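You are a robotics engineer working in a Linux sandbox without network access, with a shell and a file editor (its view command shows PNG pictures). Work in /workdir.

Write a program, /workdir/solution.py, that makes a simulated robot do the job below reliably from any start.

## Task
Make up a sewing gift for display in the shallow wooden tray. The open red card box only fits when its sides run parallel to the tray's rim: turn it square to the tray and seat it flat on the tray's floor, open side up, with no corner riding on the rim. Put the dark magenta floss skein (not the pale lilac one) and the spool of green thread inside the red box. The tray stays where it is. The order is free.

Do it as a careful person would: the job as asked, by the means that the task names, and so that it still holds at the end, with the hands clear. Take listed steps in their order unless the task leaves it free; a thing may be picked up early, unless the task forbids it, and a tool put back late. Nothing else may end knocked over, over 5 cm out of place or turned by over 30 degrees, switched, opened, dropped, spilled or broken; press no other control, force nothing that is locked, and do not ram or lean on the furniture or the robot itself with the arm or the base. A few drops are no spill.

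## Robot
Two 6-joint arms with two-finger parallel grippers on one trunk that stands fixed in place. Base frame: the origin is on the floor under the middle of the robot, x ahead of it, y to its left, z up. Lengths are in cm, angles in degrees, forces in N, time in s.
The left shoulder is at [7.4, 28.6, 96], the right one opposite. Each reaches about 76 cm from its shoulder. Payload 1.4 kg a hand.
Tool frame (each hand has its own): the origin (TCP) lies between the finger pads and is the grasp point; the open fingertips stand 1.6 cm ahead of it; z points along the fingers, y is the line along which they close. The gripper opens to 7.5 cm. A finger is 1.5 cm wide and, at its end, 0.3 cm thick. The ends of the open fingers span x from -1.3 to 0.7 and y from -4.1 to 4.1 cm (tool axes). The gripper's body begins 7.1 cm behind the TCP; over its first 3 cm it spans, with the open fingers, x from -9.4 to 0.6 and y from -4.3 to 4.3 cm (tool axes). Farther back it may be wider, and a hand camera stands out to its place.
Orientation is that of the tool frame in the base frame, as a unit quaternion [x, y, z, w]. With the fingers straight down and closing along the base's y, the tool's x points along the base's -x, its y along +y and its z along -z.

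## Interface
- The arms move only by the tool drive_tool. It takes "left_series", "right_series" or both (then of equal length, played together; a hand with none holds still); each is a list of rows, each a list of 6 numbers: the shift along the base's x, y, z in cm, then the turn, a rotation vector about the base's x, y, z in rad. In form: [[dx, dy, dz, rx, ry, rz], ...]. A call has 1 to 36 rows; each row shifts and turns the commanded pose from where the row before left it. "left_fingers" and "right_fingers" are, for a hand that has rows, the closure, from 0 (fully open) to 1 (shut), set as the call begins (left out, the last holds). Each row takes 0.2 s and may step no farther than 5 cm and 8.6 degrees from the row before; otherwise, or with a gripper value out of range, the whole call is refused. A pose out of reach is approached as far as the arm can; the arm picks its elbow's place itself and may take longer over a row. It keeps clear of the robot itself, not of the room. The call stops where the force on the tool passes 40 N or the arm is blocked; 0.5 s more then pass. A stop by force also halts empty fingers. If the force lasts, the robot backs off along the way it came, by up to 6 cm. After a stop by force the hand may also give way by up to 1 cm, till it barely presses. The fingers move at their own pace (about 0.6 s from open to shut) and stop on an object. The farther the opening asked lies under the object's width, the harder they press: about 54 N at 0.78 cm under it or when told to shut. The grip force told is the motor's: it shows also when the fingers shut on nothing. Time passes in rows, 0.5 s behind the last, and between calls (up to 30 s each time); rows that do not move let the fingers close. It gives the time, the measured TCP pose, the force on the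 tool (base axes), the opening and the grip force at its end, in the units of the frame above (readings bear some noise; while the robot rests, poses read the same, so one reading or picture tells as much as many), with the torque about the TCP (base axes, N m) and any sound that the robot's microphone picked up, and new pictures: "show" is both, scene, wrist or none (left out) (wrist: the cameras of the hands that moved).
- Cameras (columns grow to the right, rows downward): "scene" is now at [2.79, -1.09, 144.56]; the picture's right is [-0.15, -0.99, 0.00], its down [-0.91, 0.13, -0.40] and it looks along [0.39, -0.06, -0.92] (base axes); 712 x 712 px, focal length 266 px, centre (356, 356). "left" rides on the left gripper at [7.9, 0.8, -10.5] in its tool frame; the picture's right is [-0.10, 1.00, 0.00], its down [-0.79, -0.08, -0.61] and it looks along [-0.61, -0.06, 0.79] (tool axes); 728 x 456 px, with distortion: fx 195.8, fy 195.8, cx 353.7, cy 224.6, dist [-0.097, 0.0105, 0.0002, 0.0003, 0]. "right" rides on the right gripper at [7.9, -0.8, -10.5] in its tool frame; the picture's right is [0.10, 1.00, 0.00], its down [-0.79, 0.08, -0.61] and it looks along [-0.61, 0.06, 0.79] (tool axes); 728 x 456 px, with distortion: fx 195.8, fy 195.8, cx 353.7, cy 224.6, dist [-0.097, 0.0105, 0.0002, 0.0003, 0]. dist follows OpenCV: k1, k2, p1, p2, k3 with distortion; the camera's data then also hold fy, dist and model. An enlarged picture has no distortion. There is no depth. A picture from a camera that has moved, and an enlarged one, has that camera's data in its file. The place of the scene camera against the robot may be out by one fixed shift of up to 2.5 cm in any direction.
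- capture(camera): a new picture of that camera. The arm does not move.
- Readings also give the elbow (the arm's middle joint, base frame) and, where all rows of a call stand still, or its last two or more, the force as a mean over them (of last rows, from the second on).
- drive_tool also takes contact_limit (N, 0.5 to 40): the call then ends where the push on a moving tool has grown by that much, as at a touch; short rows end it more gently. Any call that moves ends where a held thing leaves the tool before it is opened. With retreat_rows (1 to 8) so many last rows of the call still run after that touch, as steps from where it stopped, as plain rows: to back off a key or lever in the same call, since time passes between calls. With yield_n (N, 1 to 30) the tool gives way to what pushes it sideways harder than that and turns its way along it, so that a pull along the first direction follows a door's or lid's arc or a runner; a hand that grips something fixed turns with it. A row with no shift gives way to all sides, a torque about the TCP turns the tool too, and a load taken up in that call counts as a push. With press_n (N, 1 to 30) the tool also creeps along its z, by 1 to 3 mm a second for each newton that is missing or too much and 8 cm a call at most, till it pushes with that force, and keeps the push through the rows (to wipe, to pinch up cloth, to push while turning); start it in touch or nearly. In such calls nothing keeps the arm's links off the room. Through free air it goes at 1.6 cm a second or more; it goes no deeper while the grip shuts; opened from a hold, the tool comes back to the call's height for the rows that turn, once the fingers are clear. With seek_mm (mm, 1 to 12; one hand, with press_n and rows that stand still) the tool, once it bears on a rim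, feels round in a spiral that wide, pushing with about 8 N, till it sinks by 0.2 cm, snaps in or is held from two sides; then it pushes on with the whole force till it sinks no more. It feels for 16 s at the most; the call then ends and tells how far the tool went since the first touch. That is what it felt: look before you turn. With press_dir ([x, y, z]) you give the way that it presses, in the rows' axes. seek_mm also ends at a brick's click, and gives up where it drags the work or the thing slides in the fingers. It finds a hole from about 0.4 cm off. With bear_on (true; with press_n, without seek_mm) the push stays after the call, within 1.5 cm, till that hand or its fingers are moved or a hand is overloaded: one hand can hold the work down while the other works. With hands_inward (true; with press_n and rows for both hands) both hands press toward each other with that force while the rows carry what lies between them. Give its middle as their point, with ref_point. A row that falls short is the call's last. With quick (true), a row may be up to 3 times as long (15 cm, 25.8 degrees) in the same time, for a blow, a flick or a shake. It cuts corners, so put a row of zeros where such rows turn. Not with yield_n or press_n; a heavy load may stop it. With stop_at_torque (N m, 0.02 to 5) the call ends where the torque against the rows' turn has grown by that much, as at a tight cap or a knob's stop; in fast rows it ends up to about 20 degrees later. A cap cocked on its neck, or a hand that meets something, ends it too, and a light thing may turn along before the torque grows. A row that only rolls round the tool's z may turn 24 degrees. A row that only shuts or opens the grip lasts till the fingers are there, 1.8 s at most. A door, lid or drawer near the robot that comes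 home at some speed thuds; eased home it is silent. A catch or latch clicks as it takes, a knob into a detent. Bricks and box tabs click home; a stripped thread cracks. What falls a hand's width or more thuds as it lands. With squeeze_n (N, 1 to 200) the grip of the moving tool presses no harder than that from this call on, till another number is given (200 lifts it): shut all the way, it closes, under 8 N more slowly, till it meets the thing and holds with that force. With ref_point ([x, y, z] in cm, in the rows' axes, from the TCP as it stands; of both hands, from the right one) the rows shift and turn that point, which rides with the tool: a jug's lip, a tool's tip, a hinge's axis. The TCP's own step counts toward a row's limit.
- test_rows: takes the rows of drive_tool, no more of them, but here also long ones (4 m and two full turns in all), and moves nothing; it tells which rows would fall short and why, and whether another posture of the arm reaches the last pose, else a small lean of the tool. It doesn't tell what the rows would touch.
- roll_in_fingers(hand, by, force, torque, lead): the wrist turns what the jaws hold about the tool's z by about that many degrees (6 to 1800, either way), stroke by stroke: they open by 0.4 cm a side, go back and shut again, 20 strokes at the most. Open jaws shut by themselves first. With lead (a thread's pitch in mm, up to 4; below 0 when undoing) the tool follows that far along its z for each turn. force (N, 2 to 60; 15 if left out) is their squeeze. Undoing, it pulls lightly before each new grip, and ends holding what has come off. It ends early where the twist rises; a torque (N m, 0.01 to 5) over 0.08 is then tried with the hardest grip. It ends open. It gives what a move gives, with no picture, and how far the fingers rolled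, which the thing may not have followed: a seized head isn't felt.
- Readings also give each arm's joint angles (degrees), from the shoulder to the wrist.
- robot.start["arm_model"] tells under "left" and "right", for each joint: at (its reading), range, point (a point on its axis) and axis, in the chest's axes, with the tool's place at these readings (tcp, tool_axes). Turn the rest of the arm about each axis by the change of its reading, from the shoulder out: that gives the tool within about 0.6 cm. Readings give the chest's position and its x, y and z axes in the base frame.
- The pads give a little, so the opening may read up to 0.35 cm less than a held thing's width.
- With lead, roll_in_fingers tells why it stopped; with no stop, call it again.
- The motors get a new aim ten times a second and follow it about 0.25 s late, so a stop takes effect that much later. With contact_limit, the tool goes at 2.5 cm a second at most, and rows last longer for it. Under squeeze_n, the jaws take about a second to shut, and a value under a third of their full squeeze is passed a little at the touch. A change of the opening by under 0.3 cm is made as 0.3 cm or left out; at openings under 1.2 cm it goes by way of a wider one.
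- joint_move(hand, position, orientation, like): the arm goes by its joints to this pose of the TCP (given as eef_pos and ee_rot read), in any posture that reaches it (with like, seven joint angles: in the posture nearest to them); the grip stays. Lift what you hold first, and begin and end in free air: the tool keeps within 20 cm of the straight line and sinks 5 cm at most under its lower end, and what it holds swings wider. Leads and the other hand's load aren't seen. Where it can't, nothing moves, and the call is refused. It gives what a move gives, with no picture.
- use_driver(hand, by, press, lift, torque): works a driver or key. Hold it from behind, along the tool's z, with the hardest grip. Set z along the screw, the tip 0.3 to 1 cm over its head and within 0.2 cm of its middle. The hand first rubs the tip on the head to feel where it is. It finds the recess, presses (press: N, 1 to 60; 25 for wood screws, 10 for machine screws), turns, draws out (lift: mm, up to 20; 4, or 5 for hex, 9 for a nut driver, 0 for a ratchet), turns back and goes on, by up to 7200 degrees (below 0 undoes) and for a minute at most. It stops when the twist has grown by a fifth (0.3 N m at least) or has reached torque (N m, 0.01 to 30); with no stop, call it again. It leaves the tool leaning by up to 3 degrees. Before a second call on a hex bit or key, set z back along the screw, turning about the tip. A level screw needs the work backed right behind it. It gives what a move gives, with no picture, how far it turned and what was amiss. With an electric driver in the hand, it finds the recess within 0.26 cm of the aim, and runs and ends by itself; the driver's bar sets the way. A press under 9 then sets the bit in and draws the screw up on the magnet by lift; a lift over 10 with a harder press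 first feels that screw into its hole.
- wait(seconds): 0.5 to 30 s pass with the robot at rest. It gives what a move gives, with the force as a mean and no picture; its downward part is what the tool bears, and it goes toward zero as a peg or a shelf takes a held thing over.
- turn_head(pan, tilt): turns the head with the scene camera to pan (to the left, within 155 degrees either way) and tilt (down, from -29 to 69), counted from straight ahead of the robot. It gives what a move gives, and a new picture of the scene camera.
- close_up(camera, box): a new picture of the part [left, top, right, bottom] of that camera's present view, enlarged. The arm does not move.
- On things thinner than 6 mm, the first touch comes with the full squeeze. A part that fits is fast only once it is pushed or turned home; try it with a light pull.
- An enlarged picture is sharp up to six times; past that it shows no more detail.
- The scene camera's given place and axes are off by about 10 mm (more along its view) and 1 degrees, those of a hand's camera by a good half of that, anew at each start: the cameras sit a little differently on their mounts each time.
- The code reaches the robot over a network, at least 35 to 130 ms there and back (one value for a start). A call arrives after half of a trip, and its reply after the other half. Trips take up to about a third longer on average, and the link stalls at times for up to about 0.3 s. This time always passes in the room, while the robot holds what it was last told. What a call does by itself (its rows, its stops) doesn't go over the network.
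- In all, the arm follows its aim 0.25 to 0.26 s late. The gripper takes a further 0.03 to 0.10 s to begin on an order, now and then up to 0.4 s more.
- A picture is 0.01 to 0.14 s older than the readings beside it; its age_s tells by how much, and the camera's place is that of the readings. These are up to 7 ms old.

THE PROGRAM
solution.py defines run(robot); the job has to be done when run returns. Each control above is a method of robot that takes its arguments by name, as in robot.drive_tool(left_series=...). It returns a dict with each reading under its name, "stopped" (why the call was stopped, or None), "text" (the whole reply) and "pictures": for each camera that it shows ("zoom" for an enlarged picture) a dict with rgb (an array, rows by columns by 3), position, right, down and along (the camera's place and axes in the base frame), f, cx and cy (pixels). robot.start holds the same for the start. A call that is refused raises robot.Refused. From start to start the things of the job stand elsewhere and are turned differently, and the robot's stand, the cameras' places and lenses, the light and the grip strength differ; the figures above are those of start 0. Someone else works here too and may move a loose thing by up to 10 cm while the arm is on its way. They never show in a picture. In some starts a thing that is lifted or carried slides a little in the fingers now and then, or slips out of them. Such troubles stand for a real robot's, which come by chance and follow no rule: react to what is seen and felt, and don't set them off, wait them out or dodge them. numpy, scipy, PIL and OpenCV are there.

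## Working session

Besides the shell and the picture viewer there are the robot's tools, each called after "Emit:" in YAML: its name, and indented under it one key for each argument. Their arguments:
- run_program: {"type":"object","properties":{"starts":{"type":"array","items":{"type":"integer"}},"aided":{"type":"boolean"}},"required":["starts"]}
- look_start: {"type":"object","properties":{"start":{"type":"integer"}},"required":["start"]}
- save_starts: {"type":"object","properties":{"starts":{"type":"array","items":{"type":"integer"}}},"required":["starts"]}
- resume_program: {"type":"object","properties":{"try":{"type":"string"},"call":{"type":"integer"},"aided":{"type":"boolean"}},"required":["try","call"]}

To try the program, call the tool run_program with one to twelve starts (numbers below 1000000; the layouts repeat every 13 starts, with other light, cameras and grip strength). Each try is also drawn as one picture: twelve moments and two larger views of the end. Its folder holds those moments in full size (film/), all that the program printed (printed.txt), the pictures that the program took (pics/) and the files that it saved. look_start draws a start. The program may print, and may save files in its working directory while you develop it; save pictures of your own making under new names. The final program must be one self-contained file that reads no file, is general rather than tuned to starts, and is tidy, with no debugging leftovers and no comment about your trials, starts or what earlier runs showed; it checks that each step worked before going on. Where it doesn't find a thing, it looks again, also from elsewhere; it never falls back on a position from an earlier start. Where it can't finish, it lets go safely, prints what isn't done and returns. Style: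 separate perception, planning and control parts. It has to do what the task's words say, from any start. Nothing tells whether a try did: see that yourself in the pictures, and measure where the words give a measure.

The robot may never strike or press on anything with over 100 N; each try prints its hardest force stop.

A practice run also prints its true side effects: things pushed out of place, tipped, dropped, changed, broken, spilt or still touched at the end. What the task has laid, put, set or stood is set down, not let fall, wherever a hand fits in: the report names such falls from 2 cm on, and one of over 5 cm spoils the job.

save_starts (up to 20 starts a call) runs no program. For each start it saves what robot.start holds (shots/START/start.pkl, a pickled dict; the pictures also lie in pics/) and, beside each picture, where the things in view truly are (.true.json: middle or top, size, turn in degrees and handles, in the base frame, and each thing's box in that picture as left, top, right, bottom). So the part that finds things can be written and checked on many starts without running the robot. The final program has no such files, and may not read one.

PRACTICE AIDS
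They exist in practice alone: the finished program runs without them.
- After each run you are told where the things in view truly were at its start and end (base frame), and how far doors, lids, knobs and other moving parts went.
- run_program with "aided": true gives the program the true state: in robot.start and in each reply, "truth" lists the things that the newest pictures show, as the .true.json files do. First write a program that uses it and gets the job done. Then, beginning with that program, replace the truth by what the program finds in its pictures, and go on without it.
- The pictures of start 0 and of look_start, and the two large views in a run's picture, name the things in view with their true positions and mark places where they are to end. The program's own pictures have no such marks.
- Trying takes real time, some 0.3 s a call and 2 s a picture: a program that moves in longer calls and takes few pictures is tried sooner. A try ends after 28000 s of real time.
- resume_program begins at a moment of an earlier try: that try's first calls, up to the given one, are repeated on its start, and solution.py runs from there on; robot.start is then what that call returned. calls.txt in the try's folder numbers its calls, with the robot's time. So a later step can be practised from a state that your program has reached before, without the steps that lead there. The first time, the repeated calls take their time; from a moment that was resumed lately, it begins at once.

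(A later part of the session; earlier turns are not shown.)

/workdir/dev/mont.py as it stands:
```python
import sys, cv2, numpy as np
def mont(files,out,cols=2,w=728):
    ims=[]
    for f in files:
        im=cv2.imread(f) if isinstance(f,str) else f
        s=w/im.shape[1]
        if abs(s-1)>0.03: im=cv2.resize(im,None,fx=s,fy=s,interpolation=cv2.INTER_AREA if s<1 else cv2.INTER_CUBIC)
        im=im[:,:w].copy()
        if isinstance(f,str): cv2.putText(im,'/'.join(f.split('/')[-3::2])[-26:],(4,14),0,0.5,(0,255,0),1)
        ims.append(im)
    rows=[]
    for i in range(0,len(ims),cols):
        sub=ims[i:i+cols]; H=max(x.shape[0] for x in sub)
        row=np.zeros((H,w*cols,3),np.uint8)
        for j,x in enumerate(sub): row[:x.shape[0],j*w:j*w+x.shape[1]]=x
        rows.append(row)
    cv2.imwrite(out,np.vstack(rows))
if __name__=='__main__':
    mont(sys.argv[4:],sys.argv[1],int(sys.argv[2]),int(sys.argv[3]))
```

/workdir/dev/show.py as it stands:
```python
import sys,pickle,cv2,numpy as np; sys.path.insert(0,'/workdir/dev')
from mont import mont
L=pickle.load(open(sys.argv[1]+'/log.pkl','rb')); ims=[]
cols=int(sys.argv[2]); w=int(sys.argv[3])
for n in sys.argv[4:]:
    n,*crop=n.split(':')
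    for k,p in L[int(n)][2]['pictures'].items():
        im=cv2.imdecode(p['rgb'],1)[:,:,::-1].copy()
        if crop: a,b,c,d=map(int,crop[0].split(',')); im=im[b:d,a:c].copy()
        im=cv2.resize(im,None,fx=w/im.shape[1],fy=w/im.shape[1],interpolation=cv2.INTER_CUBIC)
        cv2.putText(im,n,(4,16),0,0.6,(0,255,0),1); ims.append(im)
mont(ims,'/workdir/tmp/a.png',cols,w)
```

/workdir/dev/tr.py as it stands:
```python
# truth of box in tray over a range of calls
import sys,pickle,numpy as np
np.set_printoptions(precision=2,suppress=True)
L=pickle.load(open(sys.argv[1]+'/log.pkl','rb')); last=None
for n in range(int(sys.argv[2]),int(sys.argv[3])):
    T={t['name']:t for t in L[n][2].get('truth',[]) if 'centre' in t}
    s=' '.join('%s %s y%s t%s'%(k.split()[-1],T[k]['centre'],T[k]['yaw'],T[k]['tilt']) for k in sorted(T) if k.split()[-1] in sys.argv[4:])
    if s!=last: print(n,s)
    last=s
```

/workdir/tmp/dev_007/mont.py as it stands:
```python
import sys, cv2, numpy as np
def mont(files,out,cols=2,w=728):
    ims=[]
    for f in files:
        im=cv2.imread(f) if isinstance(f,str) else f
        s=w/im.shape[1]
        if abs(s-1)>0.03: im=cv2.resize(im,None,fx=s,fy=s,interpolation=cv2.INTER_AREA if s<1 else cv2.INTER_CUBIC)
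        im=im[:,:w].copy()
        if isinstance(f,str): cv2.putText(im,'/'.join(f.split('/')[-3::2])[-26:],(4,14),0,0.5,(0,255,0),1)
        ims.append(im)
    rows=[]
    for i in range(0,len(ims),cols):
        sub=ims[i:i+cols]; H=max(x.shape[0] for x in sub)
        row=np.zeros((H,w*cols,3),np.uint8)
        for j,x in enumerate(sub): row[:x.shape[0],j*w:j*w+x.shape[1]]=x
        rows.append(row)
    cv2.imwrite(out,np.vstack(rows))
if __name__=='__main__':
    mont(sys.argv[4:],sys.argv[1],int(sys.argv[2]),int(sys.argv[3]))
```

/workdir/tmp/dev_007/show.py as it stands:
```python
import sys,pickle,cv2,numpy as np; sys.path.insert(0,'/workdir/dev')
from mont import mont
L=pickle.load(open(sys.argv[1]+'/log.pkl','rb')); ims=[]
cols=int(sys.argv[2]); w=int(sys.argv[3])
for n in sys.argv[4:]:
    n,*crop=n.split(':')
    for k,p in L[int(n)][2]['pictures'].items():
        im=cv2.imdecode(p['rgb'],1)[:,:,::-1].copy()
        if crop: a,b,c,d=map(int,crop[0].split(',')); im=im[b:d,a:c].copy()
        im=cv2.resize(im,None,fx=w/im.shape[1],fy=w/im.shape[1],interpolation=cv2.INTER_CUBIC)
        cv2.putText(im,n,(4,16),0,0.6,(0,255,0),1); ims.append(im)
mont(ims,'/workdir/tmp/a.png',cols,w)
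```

Emit:
run_program:
  starts: [66,73,74,75,76,77,78,79,80,81]
  aided: true

```text
start 66: the program ran to its end; ended at 288 s after 166 calls; force stops 0; side effects: none; picture: runs/014_start66/film.png
truly, at the start (base frame, cm): red gift box middle [44.7, -31.4, 77.7], turned 37.0 degrees; floss tray top [44.7, 11.1, 76.3], turned -110.0 degrees; magenta floss skein middle [45.4, 36.4, 76.7], turned 28.0 degrees; red gift box top [44.7, -31.4, 76.1], turned 37.0 degrees; thread spool middle [47.8, -17.9, 78.1], turned 27.0 degrees; floss tray middle [44.7, 11.1, 77.1], turned -110.0 degrees; order card middle [39.5, -77.5, 76.0], turned -93.0 degrees
truly, at the end (base frame, cm): red gift box middle [44.8, 11.6, 78.1], turned 69.0 degrees; floss tray top [44.7, 11.1, 76.3], turned -110.0 degrees; magenta floss skein middle [44.8, 11.4, 76.7], turned -16.0 degrees; red gift box top [44.8, 11.6, 76.5], turned 69.0 degrees; thread spool middle [45.4, 7.0, 78.7], turned 21.0 degrees; floss tray middle [44.7, 11.1, 77.1], turned -110.0 degrees; order card middle [39.5, -77.5, 76.0], turned -93.0 degrees
truly, parts that move: seed bead organiser lid turns from 0 (shut) to 180 (open) degrees: 180 at the start, 180 to 180 on the way, 180 at the end; lint roller drum turns from 0 (shut) to 360 (open) degrees: -0 at the start, -0 to -0 on the way, -0 at the end; cut bead organiser lid turns from 0 (shut) to 180 (open) degrees: 180 at the start, 180 to 180 on the way, 180 at the end; spray bottle trigger turns from 0 (shut) to 20 (open) degrees: -0 at the start, -0 to -0 on the way, -0 at the end; small hoop thumbscrew turns from 0 (shut) to 1440 (open) degrees: 0 at the start, 0 to 0 on the way, 0 at the end; light box power button slides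 from 0 (shut) to 2 (open) mm: -0 at the start, -0 to -0 on the way, -0 at the end
inject {'name': np.str_('skein'), 'part': 0.6869742894524795}
Trouble with the skein: the left hand was stopped: the held thing left the tool. Looking again.
Done: the box is seated in the tray, with the skein and the spool in it.

start 73: the program ran to its end; ended at 266 s after 158 calls; force stops 0; side effects: thread spool was let fall 5 cm into its place; picture: runs/014_start73/film.png
truly, at the start (base frame, cm): red gift box middle [45.9, -26.8, 77.7], turned -34.0 degrees; floss tray top [53.5, -1.0, 76.3], turned -90.0 degrees; magenta floss skein middle [49.4, 31.6, 76.7], turned -32.0 degrees; red gift box top [45.9, -26.8, 76.1], turned -34.0 degrees; thread spool middle [42.0, 3.2, 78.1], turned -137.0 degrees; floss tray middle [53.5, -1.0, 77.1], turned -90.0 degrees; order card middle [39.5, -82.5, 76.0], turned -93.0 degrees
truly, at the end (base frame, cm): red gift box middle [53.8, -0.8, 78.1], turned -90.0 degrees; floss tray top [53.5, -1.0, 76.3], turned -90.0 degrees; magenta floss skein middle [54.3, -0.4, 77.2], turned -2.0 degrees; red gift box top [53.8, -0.8, 76.5], turned -90.0 degrees; thread spool middle [49.7, -2.8, 78.7], turned -137.0 degrees
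truly, parts that move: seed bead organiser lid turns from 0 (shut) to 180 (open) degrees: 180 at the start, 180 to 180 on the way, 180 at the end; lint roller drum turns from 0 (shut) to 360 (open) degrees: -0 at the start, -0 to -0 on the way, -0 at the end; cut bead organiser lid turns from 0 (shut) to 180 (open) degrees: 180 at the start, 180 to 180 on the way, 180 at the end; spray bottle trigger turns from 0 (shut) to 20 (open) degrees: -0 at the start, -0 to -0 on the way, -0 at the end; small hoop thumbscrew turns from 0 (shut) to 1440 (open) degrees: 0 at the start, 0 to 0 on the way, 0 at the end; light box power button slides from 0 (shut) to 2 (open) mm: -0 at the start, -0 to -0 on the way, -0 at the end
inject {'name': np.str_('spool'), 'part': 0.7455624655316957}
Trouble with the box: the box does not show where it was. Looking again.
Trouble with the spool: the right hand was stopped: the held thing left the tool. Looking again.
Done: the box is seated in the tray, with the skein and the spool in it.

start 74: the program ran to its end; ended at 340 s after 193 calls; force stops 0; side effects: none; picture: runs/014_start74/film.png
truly, at the start (base frame, cm): red gift box middle [53.5, -33.2, 77.7], turned -159.0 degrees; floss tray top [51.5, 3.3, 76.3], turned -150.0 degrees; magenta floss skein middle [65.7, 29.7, 76.7], turned 69.0 degrees; red gift box top [53.5, -33.2, 76.1], turned -159.0 degrees; thread spool middle [54.7, -14.0, 78.1], turned 36.0 degrees; floss tray middle [51.5, 3.3, 77.1], turned -150.0 degrees
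truly, at the end (base frame, cm): red gift box middle [52.2, 3.1, 78.1], turned -151.0 degrees; floss tray top [51.6, 3.2, 76.3], turned -151.0 degrees; magenta floss skein middle [52.3, 3.4, 77.2], turned 36.0 degrees; red gift box top [52.2, 3.1, 76.5], turned -151.0 degrees; thread spool middle [50.2, -1.1, 78.7], turned 37.0 degrees
truly, parts that move: cut bead organiser lid turns from 0 (shut) to 180 (open) degrees: 180 at the start, 180 to 180 on the way, 180 at the end; seed bead organiser lid turns from 0 (shut) to 180 (open) degrees: 180 at the start, 180 to 180 on the way, 180 at the end; light box power button slides from 0 (shut) to 2 (open) mm: -0 at the start, -0 to -0 on the way, -0 at the end; small hoop thumbscrew turns from 0 (shut) to 1440 (open) degrees: 0 at the start, 0 to 0 on the way, 0 at the end; lint roller drum turns from 0 (shut) to 360 (open) degrees: -0 at the start, -0 to -0 on the way, -0 at the end
inject {'name': np.str_('skein'), 'part': 0.5430504092052395}
Trouble with the box: the box does not show where it was. Looking again.
Trouble with the skein: the left hand was stopped: the held thing left the tool. Looking again.
Done: the box is seated in the tray, with the skein and the spool in it.

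start 75: the program ran to its end; ended at 318 s after 189 calls; force stops 0; side effects: none; picture: runs/014_start75/film.png
truly, at the start (base frame, cm): red gift box middle [49.3, -22.2, 77.7], turned -113.0 degrees; floss tray top [53.5, 4.0, 76.3], turned -90.0 degrees; magenta floss skein middle [46.3, 27.4, 76.7], turned -136.0 degrees; red gift box top [49.3, -22.2, 76.1], turned -113.0 degrees; thread spool middle [36.9, -17.5, 78.1], turned -124.0 degrees; floss tray middle [53.5, 4.0, 77.1], turned -90.0 degrees; order card middle [39.5, -77.5, 76.0], turned -93.0 degrees
truly, at the end (base frame, cm): red gift box middle [53.7, 4.0, 78.1], turned -90.0 degrees; floss tray top [53.3, 3.2, 76.3], turned -91.0 degrees; magenta floss skein middle [53.7, 3.9, 77.2], turned 170.0 degrees; red gift box top [53.7, 4.0, 76.5], turned -90.0 degrees; thread spool middle [50.3, 0.3, 78.7], turned -140.0 degrees; order card middle [39.5, -77.5, 76.0], turned -93.0 degrees
truly, parts that move: seed bead organiser lid turns from 0 (shut) to 180 (open) degrees: 180 at the start, 180 to 180 on the way, 180 at the end; lint roller drum turns from 0 (shut) to 360 (open) degrees: -0 at the start, -0 to -0 on the way, -0 at the end; cut bead organiser lid turns from 0 (shut) to 180 (open) degrees: 180 at the start, 180 to 180 on the way, 180 at the end; spray bottle trigger turns from 0 (shut) to 20 (open) degrees: -0 at the start, -0 to -0 on the way, -0 at the end; light box power button slides from 0 (shut) to 2 (open) mm: -0 at the start, -0 to -0 on the way, -0 at the end; small hoop thumbscrew turns from 0 (shut) to 1440 (open) degrees: 0 at the start, 0 to 0 on the way, 0 at the end
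inject {'name': np.str_('skein'), 'part': 0.5431270380700445}
Trouble with the skein: the left hand was stopped: the held thing left the tool. Looking again.
Trouble with the skein: the left hand was stopped: stopped in row 1 (left hand): the held thing left the tool; the commanded pose is now the measured one. Looking again.
Done: the box is seated in the tray, with the skein and the spool in it.

start 76: the program ran to its end; ended at 264 s after 160 calls; force stops 0; side effects: none; picture: runs/014_start76/film.png
truly, at the start (base frame, cm): red gift box middle [51.4, -33.3, 77.7], turned -82.0 degrees; floss tray top [53.5, 4.0, 76.3], turned -90.0 degrees; magenta floss skein middle [46.1, 27.9, 76.7], turned -173.0 degrees; red gift box top [51.4, -33.3, 76.1], turned -82.0 degrees; thread spool middle [41.5, 9.2, 78.1], turned -92.0 degrees; floss tray middle [53.5, 4.0, 77.1], turned -90.0 degrees; order card middle [39.5, -77.5, 76.0], turned -93.0 degrees; brown gift box lid middle [52.5, -78.0, 79.0], turned -90.0 degrees
truly, at the end (base frame, cm): red gift box middle [53.7, 4.9, 78.1], turned -92.0 degrees; floss tray top [53.5, 4.0, 76.3], turned -90.0 degrees; magenta floss skein middle [54.8, 5.6, 77.2], turned 170.0 degrees; thread spool middle [50.3, 5.1, 78.7], turned -93.0 degrees; order card middle [39.5, -77.5, 76.0], turned -93.0 degrees
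truly, parts that move: seed bead organiser lid turns from 0 (shut) to 180 (open) degrees: 180 at the start, 180 to 180 on the way, 180 at the end; lint roller drum turns from 0 (shut) to 360 (open) degrees: -0 at the start, -0 to -0 on the way, -0 at the end; cut bead organiser lid turns from 0 (shut) to 180 (open) degrees: 180 at the start, 180 to 180 on the way, 180 at the end; spray bottle trigger turns from 0 (shut) to 20 (open) degrees: -0 at the start, -0 to -0 on the way, -0 at the end; light box power button slides from 0 (shut) to 2 (open) mm: -0 at the start, -0 to -0 on the way, -0 at the end; small hoop thumbscrew turns from 0 (shut) to 1440 (open) degrees: 0 at the start, 0 to 0 on the way, 0 at the end
inject {'name': np.str_('skein'), 'part': 0.6706328613093839}
Trouble with the skein: the left hand was stopped: the held thing left the tool. Looking again.
Done: the box is seated in the tray, with the skein and the spool in it.

start 77: the program ran to its end; ended at 274 s after 168 calls; force stops 0; side effects: none; picture: runs/014_start77/film.png
truly, at the start (base frame, cm): red gift box middle [52.4, -26.6, 77.7], turned -106.0 degrees; floss tray top [53.1, -0.9, 76.3], turned 86.0 degrees; magenta floss skein middle [50.2, 28.3, 76.7], turned 130.0 degrees; red gift box top [52.4, -26.6, 76.1], turned -106.0 degrees; thread spool middle [40.5, -16.1, 78.1], turned 149.0 degrees; floss tray middle [53.1, -0.9, 77.1], turned 86.0 degrees
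truly, at the end (base frame, cm): red gift box middle [53.1, -2.5, 78.1], turned -94.0 degrees; floss tray top [53.1, -1.1, 76.3], turned 86.0 degrees; magenta floss skein middle [52.9, -2.9, 77.2], turned 169.0 degrees; red gift box top [53.1, -2.5, 76.5], turned -94.0 degrees; thread spool middle [49.8, -5.9, 78.7], turned 144.0 degrees; order card middle [39.5, -77.5, 76.0], turned -93.0 degrees
truly, parts that move: seed bead organiser lid turns from 0 (shut) to 180 (open) degrees: 180 at the start, 180 to 180 on the way, 180 at the end; lint roller drum turns from 0 (shut) to 360 (open) degrees: -0 at the start, -0 to -0 on the way, -0 at the end; cut bead organiser lid turns from 0 (shut) to 180 (open) degrees: 180 at the start, 180 to 180 on the way, 180 at the end; spray bottle trigger turns from 0 (shut) to 20 (open) degrees: -0 at the start, -0 to -0 on the way, -0 at the end; light box power button slides from 0 (shut) to 2 (open) mm: -0 at the start, -0 to -0 on the way, -0 at the end
inject {'name': np.str_('skein'), 'part': 0.545585705455073}
Trouble with the skein: the left hand was stopped: the held thing left the tool. Looking again.
Done: the box is seated in the tray, with the skein and the spool in it.

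start 78: the program ran to its end; ended at 382 s after 209 calls; force stops 0; side effects: none; picture: runs/014_start78/film.png
truly, at the start (base frame, cm): red gift box middle [45.9, -28.7, 77.7], turned -78.0 degrees; floss tray top [53.5, -1.0, 76.3], turned -90.0 degrees; magenta floss skein middle [48.7, 22.9, 76.7], turned 6.0 degrees; red gift box top [45.9, -28.7, 76.1], turned -78.0 degrees; thread spool middle [42.7, -16.0, 78.1], turned 58.0 degrees; floss tray middle [53.5, -1.0, 77.1], turned -90.0 degrees; order card middle [39.5, -82.5, 76.0], turned -93.0 degrees
truly, at the end (base frame, cm): red gift box middle [53.1, -1.6, 78.1], turned -90.0 degrees; floss tray top [53.5, -1.0, 76.3], turned -90.0 degrees; magenta floss skein middle [53.6, -1.5, 77.2], turned -4.0 degrees; red gift box top [53.1, -1.6, 76.5], turned -90.0 degrees; thread spool middle [40.8, -25.1, 77.4], turned -121.0 degrees
truly, parts that move: seed bead organiser lid turns from 0 (shut) to 180 (open) degrees: 180 at the start, 180 to 180 on the way, 180 at the end; lint roller drum turns from 0 (shut) to 360 (open) degrees: -0 at the start, -0 to -0 on the way, -0 at the end; cut bead organiser lid turns from 0 (shut) to 180 (open) degrees: 180 at the start, 180 to 180 on the way, 180 at the end; spray bottle trigger turns from 0 (shut) to 20 (open) degrees: -0 at the start, -0 to -0 on the way, -0 at the end; light box power button slides from 0 (shut) to 2 (open) mm: -0 at the start, -0 to -0 on the way, -0 at the end; small hoop thumbscrew turns from 0 (shut) to 1440 (open) degrees: 0 at the start, 0 to 0 on the way, 0 at the end
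inject {'name': np.str_('spool'), 'part': 0.5419788757099981}
Trouble with the spool: the right hand was stopped: the held thing left the tool. Looking again.
Trouble with the spool: the fingers missed the spool. Looking again.
Trouble with the spool: the fingers missed the spool. Looking again.
Trouble with the spool: the fingers missed the spool. Looking again.
Trouble with the spool: the fingers missed the spool. Looking again.
Not done: the spool of green thread is not in the box.

start 79: the program ran to its end; ended at 374 s after 208 calls; force stops 0; side effects: none; picture: runs/014_start79/film.png
truly, at the start (base frame, cm): red gift box middle [44.7, -31.4, 77.7], turned 37.0 degrees; floss tray top [44.7, 11.1, 76.3], turned -110.0 degrees; magenta floss skein middle [45.4, 36.4, 76.7], turned 28.0 degrees; red gift box top [44.7, -31.4, 76.1], turned 37.0 degrees; thread spool middle [47.8, -17.9, 78.1], turned 27.0 degrees; floss tray middle [44.7, 11.1, 77.1], turned -110.0 degrees
truly, at the end (base frame, cm): red gift box middle [45.0, 11.5, 78.1], turned 70.0 degrees; floss tray top [44.7, 11.1, 76.3], turned -110.0 degrees; magenta floss skein middle [45.2, 11.6, 77.2], turned 78.0 degrees; red gift box top [45.0, 11.5, 76.5], turned 70.0 degrees; thread spool middle [43.2, -5.8, 77.4], turned -27.0 degrees; floss tray middle [44.7, 11.1, 77.1], turned -110.0 degrees; order card middle [39.5, -77.5, 76.0], turned -93.0 degrees
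truly, parts that move: seed bead organiser lid turns from 0 (shut) to 180 (open) degrees: 180 at the start, 180 to 180 on the way, 180 at the end; lint roller drum turns from 0 (shut) to 360 (open) degrees: -0 at the start, -0 to -0 on the way, -0 at the end; cut bead organiser lid turns from 0 (shut) to 180 (open) degrees: 180 at the start, 180 to 180 on the way, 180 at the end; small hoop thumbscrew turns from 0 (shut) to 1440 (open) degrees: 0 at the start, 0 to 0 on the way, 0 at the end; light box power button slides from 0 (shut) to 2 (open) mm: -0 at the start, -0 to -0 on the way, -0 at the end
inject {'name': np.str_('spool'), 'part': 0.700311187190358}
Trouble with the spool: the right hand was stopped: the held thing left the tool. Looking again.
Trouble with the spool: the fingers missed the spool. Looking again.
Trouble with the spool: the fingers missed the spool. Looking again.
Trouble with the spool: the fingers missed the spool. Looking again.
Trouble with the spool: the fingers missed the spool. Looking again.
Not done: the spool of green thread is not in the box.

start 80: the program ran to its end; ended at 314 s after 188 calls; force stops 0; side effects: none; picture: runs/014_start80/film.png
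truly, at the start (base frame, cm): red gift box middle [42.1, -22.3, 77.7], turned 30.0 degrees; floss tray top [53.5, 4.0, 76.3], turned -90.0 degrees; magenta floss skein middle [44.7, 36.0, 76.7], turned 45.0 degrees; red gift box top [42.1, -22.3, 76.1], turned 30.0 degrees; thread spool middle [40.2, 5.3, 78.1], turned 19.0 degrees; floss tray middle [53.5, 4.0, 77.1], turned -90.0 degrees; order card middle [39.5, -77.5, 76.0], turned -93.0 degrees; brown gift box lid middle [52.5, -78.0, 79.0], turned -90.0 degrees
truly, at the end (base frame, cm): red gift box middle [53.4, 3.9, 78.1], turned 90.0 degrees; floss tray top [53.5, 4.0, 76.3], turned -90.0 degrees; magenta floss skein middle [53.7, 3.9, 77.2], turned -3.0 degrees; red gift box top [53.4, 3.9, 76.5], turned 90.0 degrees; thread spool middle [48.9, 3.8, 78.7], turned 5.0 degrees; order card middle [39.5, -77.5, 76.0], turned -93.0 degrees
truly, parts that move: seed bead organiser lid turns from 0 (shut) to 180 (open) degrees: 180 at the start, 180 to 180 on the way, 180 at the end; lint roller drum turns from 0 (shut) to 360 (open) degrees: -0 at the start, -0 to -0 on the way, -0 at the end; cut bead organiser lid turns from 0 (shut) to 180 (open) degrees: 180 at the start, 180 to 180 on the way, 180 at the end; spray bottle trigger turns from 0 (shut) to 20 (open) degrees: -0 at the start, -0 to -0 on the way, -0 at the end; light box power button slides from 0 (shut) to 2 (open) mm: -0 at the start, -0 to -0 on the way, -0 at the end
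inject {'name': np.str_('skein'), 'part': 0.5923444871959173}
Trouble with the box: the box does not show where it was. Looking again.
Trouble with the skein: the left hand was stopped: the held thing left the tool. Looking again.
Done: the box is seated in the tray, with the skein and the spool in it.

start 81: the program ran to its end; ended at 327 s after 187 calls; force stops 0; side effects: none; picture: runs/014_start81/film.png
truly, at the start (base frame, cm): red gift box middle [48.7, -31.4, 77.7], turned 99.0 degrees; floss tray top [58.5, -1.0, 76.3], turned -90.0 degrees; magenta floss skein middle [57.9, 26.4, 76.7], turned -160.0 degrees; red gift box top [48.7, -31.4, 76.1], turned 99.0 degrees; thread spool middle [50.7, -16.5, 78.1], turned 141.0 degrees; floss tray middle [58.5, -1.0, 77.1], turned -90.0 degrees; order card middle [44.5, -82.5, 76.0], turned -93.0 degrees
truly, at the end (base frame, cm): red gift box middle [58.1, -0.6, 78.1], turned 90.0 degrees; floss tray top [58.5, -1.0, 76.3], turned -90.0 degrees; magenta floss skein middle [58.8, -1.7, 77.2], turned -86.0 degrees; red gift box top [58.1, -0.6, 76.5], turned 90.0 degrees; thread spool middle [54.2, -0.8, 78.7], turned 141.0 degrees
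truly, parts that move: cut bead organiser lid turns from 0 (shut) to 180 (open) degrees: 180 at the start, 180 to 180 on the way, 180 at the end; seed bead organiser lid turns from 0 (shut) to 180 (open) degrees: 180 at the start, 180 to 180 on the way, 180 at the end; light box power button slides from 0 (shut) to 2 (open) mm: -0 at the start, -0 to -0 on the way, -0 at the end; lint roller drum turns from 0 (shut) to 360 (open) degrees: -0 at the start, -0 to -0 on the way, -0 at the end; small hoop thumbscrew turns from 0 (shut) to 1440 (open) degrees: 0 at the start, 0 to 0 on the way, 0 at the end
inject {'name': np.str_('skein'), 'part': 0.5777389656400365}
Trouble with the skein: the left hand was stopped: stopped in row 2 (left hand): the held thing left the tool; the commanded pose is now the measured one. Looking again.
Trouble with the skein: the left hand was stopped: the held thing left the tool. Looking again.
Done: the box is seated in the tray, with the skein and the spool in it.
```

```bash
cd /workdir; python3 dev/audit.py 014 | cut -c1-700; awk '/Trouble with the spool: the right hand was stopped: the held/{f=1} f' runs/014_start78/trace.txt | head -30 | cut -c1-250; python3 dev/tr.py runs/014_start78 125 165 spool
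```

```text
014_start66 maxF 9 #96 Trouble with the skein: the left hand was stopped: the held thing left the tool. Looking again.
014_start73 maxF 9 #35   red gift box moved [-0.9 -7.   0. ] y-35.0 t0 | #38 Trouble with the box: the box does not show where it was. Looking again. | #155 Trouble with the spool: the right hand was stopped: the held thing left the tool. Looking again.
014_start74 maxF 11 #35   red gift box moved [-5.2 -7.7  0. ] y-159.0 t0 | #38 Trouble with the box: the box does not show where it was. Looking again. | #117 Trouble with the skein: the left hand was stopped: the held thing left the tool. Looking again.
014_start75 maxF 12 #98 Trouble with the skein: the left hand was stopped: the held thing left the tool. Looking again. | #115   floss tray moved [-0.2 -0.7  0. ] y-91.0 t0 | #116   magenta floss skein moved [-0.1 -0.4 -0.2] y-149.0 t1 | #117 Trouble with the skein: the left hand was stopped: stopped in row 1 (left hand): the held thing left the tool; the commanded pose is now the measured one. Looking again. | #132   magenta floss skein moved [-0.3  0.4  0. ] y-152.0 t1
014_start76 maxF 14 #95 Trouble with the skein: the left hand was stopped: the held thing left the tool. Looking again.
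014_start77 maxF 13 #99 Trouble with the skein: the left hand was stopped: the held thing left the tool. Looking again. | #133   magenta floss skein moved [-0.5 -0.3 -0.2] y169.0 t1
014_start78 maxF 11 #134 Trouble with the spool: the right hand was stopped: the held thing left the tool. Looking again. | #153 Trouble with the spool: the fingers missed the spool. Looking again. | #170 Trouble with the spool: the fingers missed the spool. Looking again. | #188 Trouble with the spool: the fingers missed the spool. Looking again. | #206 Trouble with the spool: the fingers missed the spool. Looking again. | #209 Not done: the spool of green thread is not in the box.
014_start79 maxF 9 #137 Trouble with the spool: the right hand was stopped: the held thing left the tool. Looking again. | #155 Trouble with the spool: the fingers missed the spool. Looking again. | #171 Trouble with the spool: the fingers missed the spool. Looking again. | #188 Trouble with the spool: the fingers missed the spool. Looking again. | #205 Trouble with the spool: the fingers missed the spool. Looking again. | #208 Not done: the spool of green thread is not in the box.
014_start80 maxF 13 #35   red gift box moved [ 2.7 -8.5  0. ] y28.0 t0 | #40 Trouble with the box: the box does not show where it was. Looking again. | #122 Trouble with the skein: the left hand was stopped: the held thing left the tool. Looking again.
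014_start81 maxF 11 #93 Trouble with the skein: the left hand was stopped: stopped in row 2 (left hand): the held thing left the tool; the commanded pose is now the measured one. Looking again. | #121 Trouble with the skein: the left hand was stopped: the held thing left the tool. Looking again.
Trouble with the spool: the right hand was stopped: the held thing left the tool. Looking again.
      #135 capture scene
      #136 close_up scene
      #137 close_up scene
scene 76.27 tray[51.22 -0.5  76.27  0.    0.   89.54] box[50.64 -1.04 76.86  0.32  0.03 89.53] skein[ 52.02  -1.26  76.27   0.     0.   131.32] spool[  40.48  -25.28   77.68 -108.52   29.83  110.3 ] ['spool']
plan spool right 0.1 [  -0.32   -0.      2.59 -148.19   -0.56 -101.74]
      #138 t239 r d[17.05 36.79  0.25] r[-8.2  9.7 -6.2] -> [46.99 -6.31 99.18] F[-6.3 -3.5 -3.5] w7.50 
      #139 capture right
      #140 close_up right
errors right [-2.65  0.95  0.  ] [-0.26 -2.69  1.21] cam [-0.35  0.41 -0.81]
plan spool right 0.1 [  -0.32   -0.      2.59 -148.19   -0.56 -101.74]
      #141 t245 r d[ -6.08 -18.58 -13.13] r[ -1.6   4.4 -64.9] -> [ 41.09 -24.87  86.5 ] F[ 2.2  0.1 -0.2] w6.00 
      #142 capture right
      #143 t248 r d[-0.37  0.1  -4.39] r[0.5 0.2 2. ] -> [ 40.65 -24.8   81.92] F[-1.   0.5  1.4] w6.00 
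      #144 t250 r d[0.07 0.03 0.19] r[ 0.1 -0.8  0. ] -> [ 40.8  -24.61  82.34] F[ 3.8 -0.4 -1.2] w6.00 
      #145 t251 r d[-0.08 -0.16 -0.23] r[-0.2  0.5 -0.3] -> [ 40.6  -24.87  81.98] F[-3.1  0.1  0.5] w6.00 
      #146 capture right
      #147 t254 r d[ 0.02  0.17 -3.88] r[ 0.1 -0.   0.6] -> [ 40.58 -24.67  78.06] F[ 0.1 -1.2  2.1] w6.00 
      #148 capture right
      #149 t256 r d[-0.03  0.2  -0.01] r[ 0.  -0.4  0.1] -> [ 40.72 -24.47  78.08] F[ 3.  -0.8 -1.9] w6.00 
      #150 t261 r d[0. 0. 0.] r[0. 0. 0.] -> [ 40.65 -24.46  78.11] F[ 0.1 -0.1  1. ] w1.57 
   still holds False
      #151 t263 r d[0. 0. 0.] r[0. 0. 0.] -> [ 40.66 -24.45  78.11] F[ 0.1  1.5 -0.5] w4.18 
      #152 t266 r d[ 0.    0.   10.16] r[-0. -0. -0.] -> [ 40.72 -24.39  88.1 ] F[ 0.5  0.3 -2.9] w4.18 
      #153 t271 r d[-10.72 -18.61   9.9 ] r[  3.3 -15.5  68.7] -> [ 29.96 -42.98  98.16] F[-2.   3.2 -2.6] w7.47 
Trouble with the spool: the fingers missed the spool. Looking again.
      #154 capture scene
      #155 close_up scene
      #156 close_up scene
scene 76.27 tray[51.21 -0.5  76.27  0.    0.   89.51] box[50.64 -1.04 76.86  0.31  0.05 89.53] skein[ 51.82  -1.18  76.47  -0.63  -1.36 -49.72] spool[  40.44  -25.43   77.68 -108.74   30.04  110.12] ['spool']
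125 spool [42.7, -16.1, 78.2] y57.0 t1
126 spool [42.3, -16.0, 83.1] y58.0 t1
127 spool [42.8, -16.0, 83.6] y58.0 t1
129 spool [46.9, -10.7, 83.6] y57.0 t0
130 spool [42.0, -23.0, 77.4] y61.0 t90
131 spool [41.1, -24.7, 77.4] y-119.0 t90
150 spool [41.1, -24.6, 77.4] y-120.0 t90
151 spool [41.0, -24.8, 77.4] y-120.0 t90
```

```bash
cd /workdir; grep -h "w1\.[3-9]\|w2\.[0-5]" runs/014_start79/trace.txt runs/013_start70/trace.txt | grep "d\[0. 0. 0.\]" | head; echo; awk '/#82 /{f=1} f' runs/014_start81/trace.txt | head -24 | cut -c1-250; python3 dev/tr.py runs/014_start81 84 100 skein; echo; awk '/#99 /{f=1} f' runs/014_start75/trace.txt | head -50 | cut -c1-250;  python3 dev/tr.py runs/014_start75 98 140 skein tray box | cut -c1-150
```

```text
      #152 t265 r d[0. 0. 0.] r[0. 0. 0.] -> [43.4  -5.47 78.7 ] F[ 0.8 -0.5 -0.5] w1.57 
      #168 t296 r d[0. 0. 0.] r[0. 0. 0.] -> [42.83 -5.7  78.35] F[2.4 2.6 0.7] w1.59 
      #185 t330 r d[0. 0. 0.] r[0. 0. 0.] -> [42.81 -5.75 78.44] F[-1.7 -1.1  1.1] w1.59 
      #202 t363 r d[0. 0. 0.] r[0. 0. 0.] -> [42.86 -5.49 78.5 ] F[-0.5  0.3  2.1] w1.57 
      #120 t203 r d[0. 0. 0.] r[0. 0. 0.] -> [ 36.14 -17.4   78.59] F[-1.  -1.   1.3] w2.58 
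      #143 t248 r d[0. 0. 0.] r[0. 0. 0.] -> [ 38.89 -15.4   78.12] F[1.8 2.  0.1] w1.60 

      #82 t134 l d[-0.21  0.11 -0.1 ] r[0.  0.1 0.5] -> [55.98 27.21 81.79] F[ 4.8 -0.2 -1.5] w3.80 
      #83 capture left
      #84 t137 l d[-0.09 -0.3  -1.99] r[-0.3  0.1  0.1] -> [55.87 26.81 79.8 ] F[1.3 0.9 2.5] w3.80 
      #85 capture left
      #86 t139 l d[-0.09 -0.13 -1.3 ] r[ 0.1 -0.1 -0.1] -> [55.77 26.73 78.52] F[-1.9  0.7  1.3] w3.80 
      #87 t140 l d[ 0.01 -0.05 -0.5 ] r[-0.2  0.1 -0.1] -> [55.64 26.7  78.2 ] F[-4.   0.3  4.1] w3.80 
      #88 t142 l d[ 0.14 -0.02 -0.5 ] r[ 0.1 -0.2 -0.1] -> [55.66 26.56 78.18] F[-3.5  0.6  5.7] w3.80 
   relax [ 0.22  1.05  0.09 -1.63 -0.42  0.09] touch_down
      #89 t144 l d[-0.2  -0.04  0.51] r[0.3 0.3 0.1] -> [55.66 26.54 78.23] F[-0.1  0.6  3.2] w3.80 
      #90 t146 l d[0. 0. 0.] r[0. 0. 0.] -> [55.9  26.47 78.54] F[-1.3 -0.3  2.5] w0.00 stopped in row 2 (left hand): the held thing left the tool; the commanded pose is now the measured one
   still holds False
      #91 t148 l d[0. 0. 0.] r[0. 0. 0.] -> [55.96 26.47 78.64] F[-0.2  1.   0.5] w2.60 
      #92 t151 l d[0.   0.   9.93] r[-0. -0. -0.] -> [56.04 26.46 88.09] F[ 0.   0.4 -2.6] w2.60 
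      #93 t155 l d[-26.04  16.54   9.91] r[-12.6   1.5 -17.7] -> [29.71 43.   98.59] F[ 0.1 -0.3 -1.2] w7.46 
Trouble with the skein: the left hand was stopped: stopped in row 2 (left hand): the held thing left the tool; the commanded pose is now the measured one. Looking again.
      #94 capture scene
      #95 close_up scene
      #96 close_up scene
scene 75.09 tray[57.68  0.78 75.09  0.    0.   90.13] box[57.73  1.1  75.66  0.16 -0.05 90.27] skein[ 58.07  27.9   75.09   0.     0.   153.49] spool[ 49.92 -14.79  75.08  -0.28  -0.46   0.  ] ['skein', 'spool']
plan skein left 1.9 [  1.67   0.22   1.24 164.5   -3.86 -44.08]
      #97 t162 l d[ 20.04 -38.86   0.79] r[ 4.1  3.4 11.9] -> [50.07  4.44 99.49] F[-6.3  4.2 -3.7] w7.46 
      #98 capture left
      #99 close_up left
errors left [-0.74  1.87 -1.52] [1.64 0.17 0.49] cam [-0.01  0.08 -1.16]
84 skein [94.0, 27.0, 76.3] y-90.0 t0 skein [57.9, 26.4, 76.7] y-160.0 t1 skein [98.0, 27.0, 76.3] y-90.0 t0 skein [90.0, 27.0, 76.3] y-90.0 t0
86 skein [94.0, 27.0, 76.3] y-90.0 t0 skein [57.9, 26.2, 76.8] y-164.0 t28 skein [98.0, 27.0, 76.3] y-90.0 t0 skein [90.0, 27.0, 76.3] y-90.0 t0
87 skein [94.0, 27.0, 76.3] y-90.0 t0 skein [57.9, 26.1, 76.8] y-166.0 t34 skein [98.0, 27.0, 76.3] y-90.0 t0 skein [90.0, 27.0, 76.3] y-90.0 t0
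90 skein [94.0, 27.0, 76.3] y-90.0 t0 skein [58.7, 26.0, 76.7] y-163.0 t1 skein [98.0, 27.0, 76.3] y-90.0 t0 skein [90.0, 27.0, 76.3] y-90.0 t0
91 skein [94.0, 27.0, 76.3] y-90.0 t0 skein [58.6, 25.7, 76.7] y-163.0 t16 skein [98.0, 27.0, 76.3] y-90.0 t0 skein [90.0, 27.0, 76.3] y-90.0 t0
92 skein [94.0, 27.0, 76.3] y-90.0 t0 skein [58.7, 25.9, 76.7] y-162.0 t1 skein [98.0, 27.0, 76.3] y-90.0 t0 skein [90.0, 27.0, 76.3] y-90.0 t0
93 skein [58.7, 25.9, 76.7] y-162.0 t1

      #99 capture scene
      #100 close_up scene
      #101 close_up scene
scene 75.62 tray[55.45  5.77 75.62  0.    0.   89.96] box[55.34  6.21 76.31  0.28  0.05 90.04] skein[ 52.57  18.06  76.22  -5.74   0.98 160.61] spool[ 38.87 -15.79  75.6   -0.28  -0.21   0.  ] ['skein', 'spool']
plan skein left 0.6 [   1.55   -0.      0.91 -175.73    0.     38.96]
      #102 t165 l d[ 16.68 -34.76   0.18] r[ 5.3 10.5 11.6] -> [46.74  8.4  98.9 ] F[-4.7  3.  -3.1] w7.48 
      #103 capture left
      #104 close_up left
errors left [ 1.94  1.39 -0.57] [-2.5  -1.49 -1.6 ] cam [-0.14 -0.3   0.03]
plan skein left 0.6 [   1.55   -0.      0.91 -175.73    0.     38.96]
      #105 t169 l d[  2.36   8.81 -13.31] r[-1.5 -3.4  6.9] -> [49.17 17.06 86.87] F[ 0.3 -0.4  1.1] w3.78 
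      #106 capture left
      #107 t172 l d[-1.05 -0.14 -5.34] r[ 0.7  1.  -1.6] -> [48.18 16.94 81.66] F[0.4 0.7 1.6] w3.78 
      #108 capture left
      #109 t175 l d[-0.18 -0.29 -2.13] r[ 0.1 -0.2 -0.6] -> [48.08 16.76 79.5 ] F[0.1 0.8 2.2] w3.78 
      #110 capture left
      #111 t177 l d[-0.11 -0.01 -1.98] r[-0.1  0.1  0.8] -> [48.06 16.64 77.61] F[-0.4  0.   1.7] w3.78 
      #112 t179 l d[0. 0. 0.] r[0. 0. 0.] -> [48.12 16.77 77.53] F[ 0.7  0.  -0.2] w0.68 stopped in row 1 (left hand): the held thing left the tool; the commanded pose is now the measured one
   still holds True
      #113 t180 l d[-0.06 -0.13 -0.5 ] r[-0.4  0.2 -0.3] -> [48.12 16.72 77.48] F[-3.3  1.8  5.4] w0.34 
   relax [ 0.02  0.69  0.03 -0.52 -0.39  0.05] touch_down
      #114 t182 l d[0.04 0.06 0.34] r[ 0.2 -0.2  0.2] -> [48.13 16.76 77.5 ] F[-2.9  1.2  2.5] w0.34 
      #115 t184 l d[0. 0. 0.] r[0. 0. 0.] -> [48.04 16.45 77.53] F[-2.8  1.3  3.6] w2.64 
      #116 t188 l d[ 0.    0.   10.66] r[0. 0. 0.] -> [48.05 16.51 87.86] F[-0.3  0.6 -3.2] w2.64 
      #117 t191 l d[-18.05  26.49  10.14] r[ -2.4  -6.8 -16.8] -> [30.01 43.2  98.54] F[-1.9 -3.4 -1.8] w7.50 
Trouble with the skein: the left hand was stopped: stopped in row 1 (left hand): the held thing left the tool; the commanded pose is now the measured one. Looking again.
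      #118 capture scene
      #119 close_up scene
      #120 close_up scene
scene 75.62 tray[55.34  5.06 75.62  0.    0.   88.81] box[55.29  5.86 76.32  0.28  0.09 89.44] skein[ 51.97  17.35  75.62   0.     0.   166.63] spool[ 38.86 -15.8   75.6   -0.31  -0.2    0.  ] ['skein', 'spool']
plan skein left 1.4 [   1.55   -0.      1.31 -175.73    0.     38.96]
      #121 t202 l d[ 16.59 -35.42   0.41] r[ 4.5 10.9 11.3] -> [46.85  8.06 99.23] F[-5.6  3.  -2.9] w7.50 
      #122 capture left
      #123 close_up left
errors left [ 1.94  1.34 -0.55] [-2.5  -1.52 -1.59] cam [-0.14 -0.3   0.03]
plan skein left 1.4 [   1.55   -0.      1.31 -175.73    0.     38.96]
      #124 t206 l d[  1.66   8.31 -13.75] r[ 0.6  0.2 12.9] -> [48.45 16.05 86.64] F[-0.8  0.4  2. ] w3.80 
      #125 capture left
      #126 t210 l d[-0.41  0.02 -5.16] r[0.2 1.3 0.2] -> [48.16 16.03 81.59] F[0.7 0.4 1.2] w3.80 
      #127 capture left
      #128 t212 l d[-0.17 -0.03 -2.11] r[0.2 0.2 0.3] -> [47.81 16.19 79.29] F[-0.2  0.6  0.9] w3.80 
      #129 t214 l d[ 0.18 -0.19  0.19] r[-0.4 -0.4 -0.1] -> [48.01 15.98 79.46] F[-0.8  0.  -1.4] w3.80 
      #130 capture left
      #131 t216 l d[ 0.01 -0.03 -1.28] r[ 0.4 -0.1  0. ] -> [48.   16.03 78.13] F[-0.8  0.6  2.4] w3.80 
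      #132 t218 l d[ 0.02 -0.08 -0.5 ] r[-0.4 -0.4 -0.2] -> [48.19 15.86 77.69] F[ 0.  -0.8  0.8] w3.80 
      #133 t219 l d[-0.17  0.09 -0.5 ] r[ 0.2  0.3 -0. ] -> [48.19 15.91 77.55] F[ 2.2 -0.6  5. ] w3.80 
   relax [ 0.04  0.12  0.74 -0.58 -0.34  0.21] touch_down
      #134 t221 l d[ 0.23 -0.04  0.27] r[ 0.1 -0.3  0.2] -> [48.2  15.93 77.55] F[-4.2  2.4  3.1] w3.80 
      #135 t225 l d[0. 0. 0.] r[0. 0. 0.] -> [48.29 16.04 77.54] F[-0.8 -0.1  2.2] w0.40 
      #136 t228 l d[0.   0.   5.78] r[0. 0. 0.] -> [48.47 15.96 83.07] F[ 1.5  1.  -2. ] w0.34 
98 skein [49.8, 16.1, 77.8] y-159.0 t20 box [53.5, 4.4, 78.1] y-90.0 t0
102 tray [53.4, 4.0, 77.1] y-90.0 t0 skein [49.8, 16.1, 77.8] y-159.0 t20 box [53.5, 4.4, 78.1] y-90.0 t0 box [75.1, -9.9, 77.3] y137.0 t0
105 skein [89.0, 32.0, 76.3] y-90.0 t0 tray [53.4, 4.0, 77.1] y-90.0 t0 skein [49.8, 16.1, 77.8] y-159.0 t20 box [53.5, 4.4, 78.1] y-90.0 t0 box [75.1
109 skein [89.0, 32.0, 76.3] y-90.0 t0 tray [53.4, 4.0, 77.1] y-90.0 t0 skein [49.8, 16.2, 77.8] y-158.0 t20 box [53.5, 4.4, 78.1] y-90.0 t0 box [75.1
112 skein [89.0, 32.0, 76.3] y-90.0 t0 tray [53.3, 3.3, 77.1] y-91.0 t0 skein [50.1, 16.4, 76.8] y178.0 t71 box [53.5, 4.1, 78.1] y-90.0 t0 box [75.1,
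113 skein [89.0, 32.0, 76.3] y-90.0 t0 tray [53.3, 3.3, 77.1] y-91.0 t0 skein [50.0, 16.2, 76.8] y176.0 t72 box [53.5, 4.1, 78.1] y-90.0 t0 box [75.1,
114 skein [89.0, 32.0, 76.3] y-90.0 t0 tray [53.3, 3.3, 77.1] y-91.0 t0 skein [50.0, 16.1, 76.8] y175.0 t73 box [53.5, 4.1, 78.1] y-90.0 t0 box [75.1,
115 skein [89.0, 32.0, 76.3] y-90.0 t0 tray [53.3, 3.3, 77.1] y-91.0 t0 skein [49.9, 15.7, 76.9] y-158.0 t37 box [53.5, 4.1, 78.1] y-90.0 t0 box [75.1
116 tray [53.3, 3.3, 77.1] y-91.0 t0 skein [49.8, 15.3, 76.7] y-149.0 t1 box [53.5, 4.1, 78.1] y-90.0 t0 box [75.1, -9.9, 77.3] y137.0 t0 skein [85.0,
117 skein [49.8, 15.3, 76.7] y-149.0 t1 box [53.5, 4.1, 78.1] y-90.0 t0
121 tray [53.3, 3.3, 77.1] y-91.0 t0 skein [49.8, 15.3, 76.7] y-149.0 t1 box [53.5, 4.1, 78.1] y-90.0 t0 box [75.1, -9.9, 77.3] y137.0 t0
124 tray [53.3, 3.3, 77.1] y-91.0 t0 skein [49.8, 15.3, 76.7] y-149.0 t1 box [53.5, 4.1, 78.1] y-90.0 t0 box [75.1, -9.9, 77.3] y137.0 t0 skein [85.0,
126 skein [89.0, 32.0, 76.3] y-90.0 t0 tray [53.3, 3.3, 77.1] y-91.0 t0 skein [49.8, 15.3, 76.7] y-149.0 t1 box [53.5, 4.1, 78.1] y-90.0 t0 box [75.1,
131 skein [89.0, 32.0, 76.3] y-90.0 t0 tray [53.3, 3.3, 77.1] y-91.0 t0 skein [49.6, 15.5, 76.7] y-152.0 t7 box [53.5, 4.1, 78.1] y-90.0 t0 box [75.1,
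132 skein [89.0, 32.0, 76.3] y-90.0 t0 tray [53.3, 3.3, 77.1] y-91.0 t0 skein [49.5, 15.7, 76.7] y-152.0 t1 box [53.5, 4.1, 78.1] y-90.0 t0 box [75.1,
135 skein [89.0, 32.0, 76.3] y-90.0 t0 tray [53.3, 3.2, 77.1] y-91.0 t0 skein [49.3, 15.4, 76.7] y-155.0 t3 box [53.5, 4.1, 78.1] y-91.0 t0 box [75.1,
136 skein [89.0, 32.0, 76.3] y-90.0 t0 tray [53.3, 3.2, 77.1] y-91.0 t0 skein [49.4, 15.2, 81.9] y-158.0 t24 box [53.5, 4.1, 78.1] y-91.0 t0 box [75.1
138 tray [53.3, 3.2, 77.1] y-91.0 t0 skein [87.8, -7.5, 77.3] y-91.0 t5 skein [53.4, 4.1, 82.3] y166.0 t25 box [53.5, 4.1, 78.1] y-91.0 t0 box [75.1, 
```

```bash
cd /workdir; python3 dev/show.py runs/014_start75 3 540 100 104 106 108 110 119
```

```text
(no output)
```

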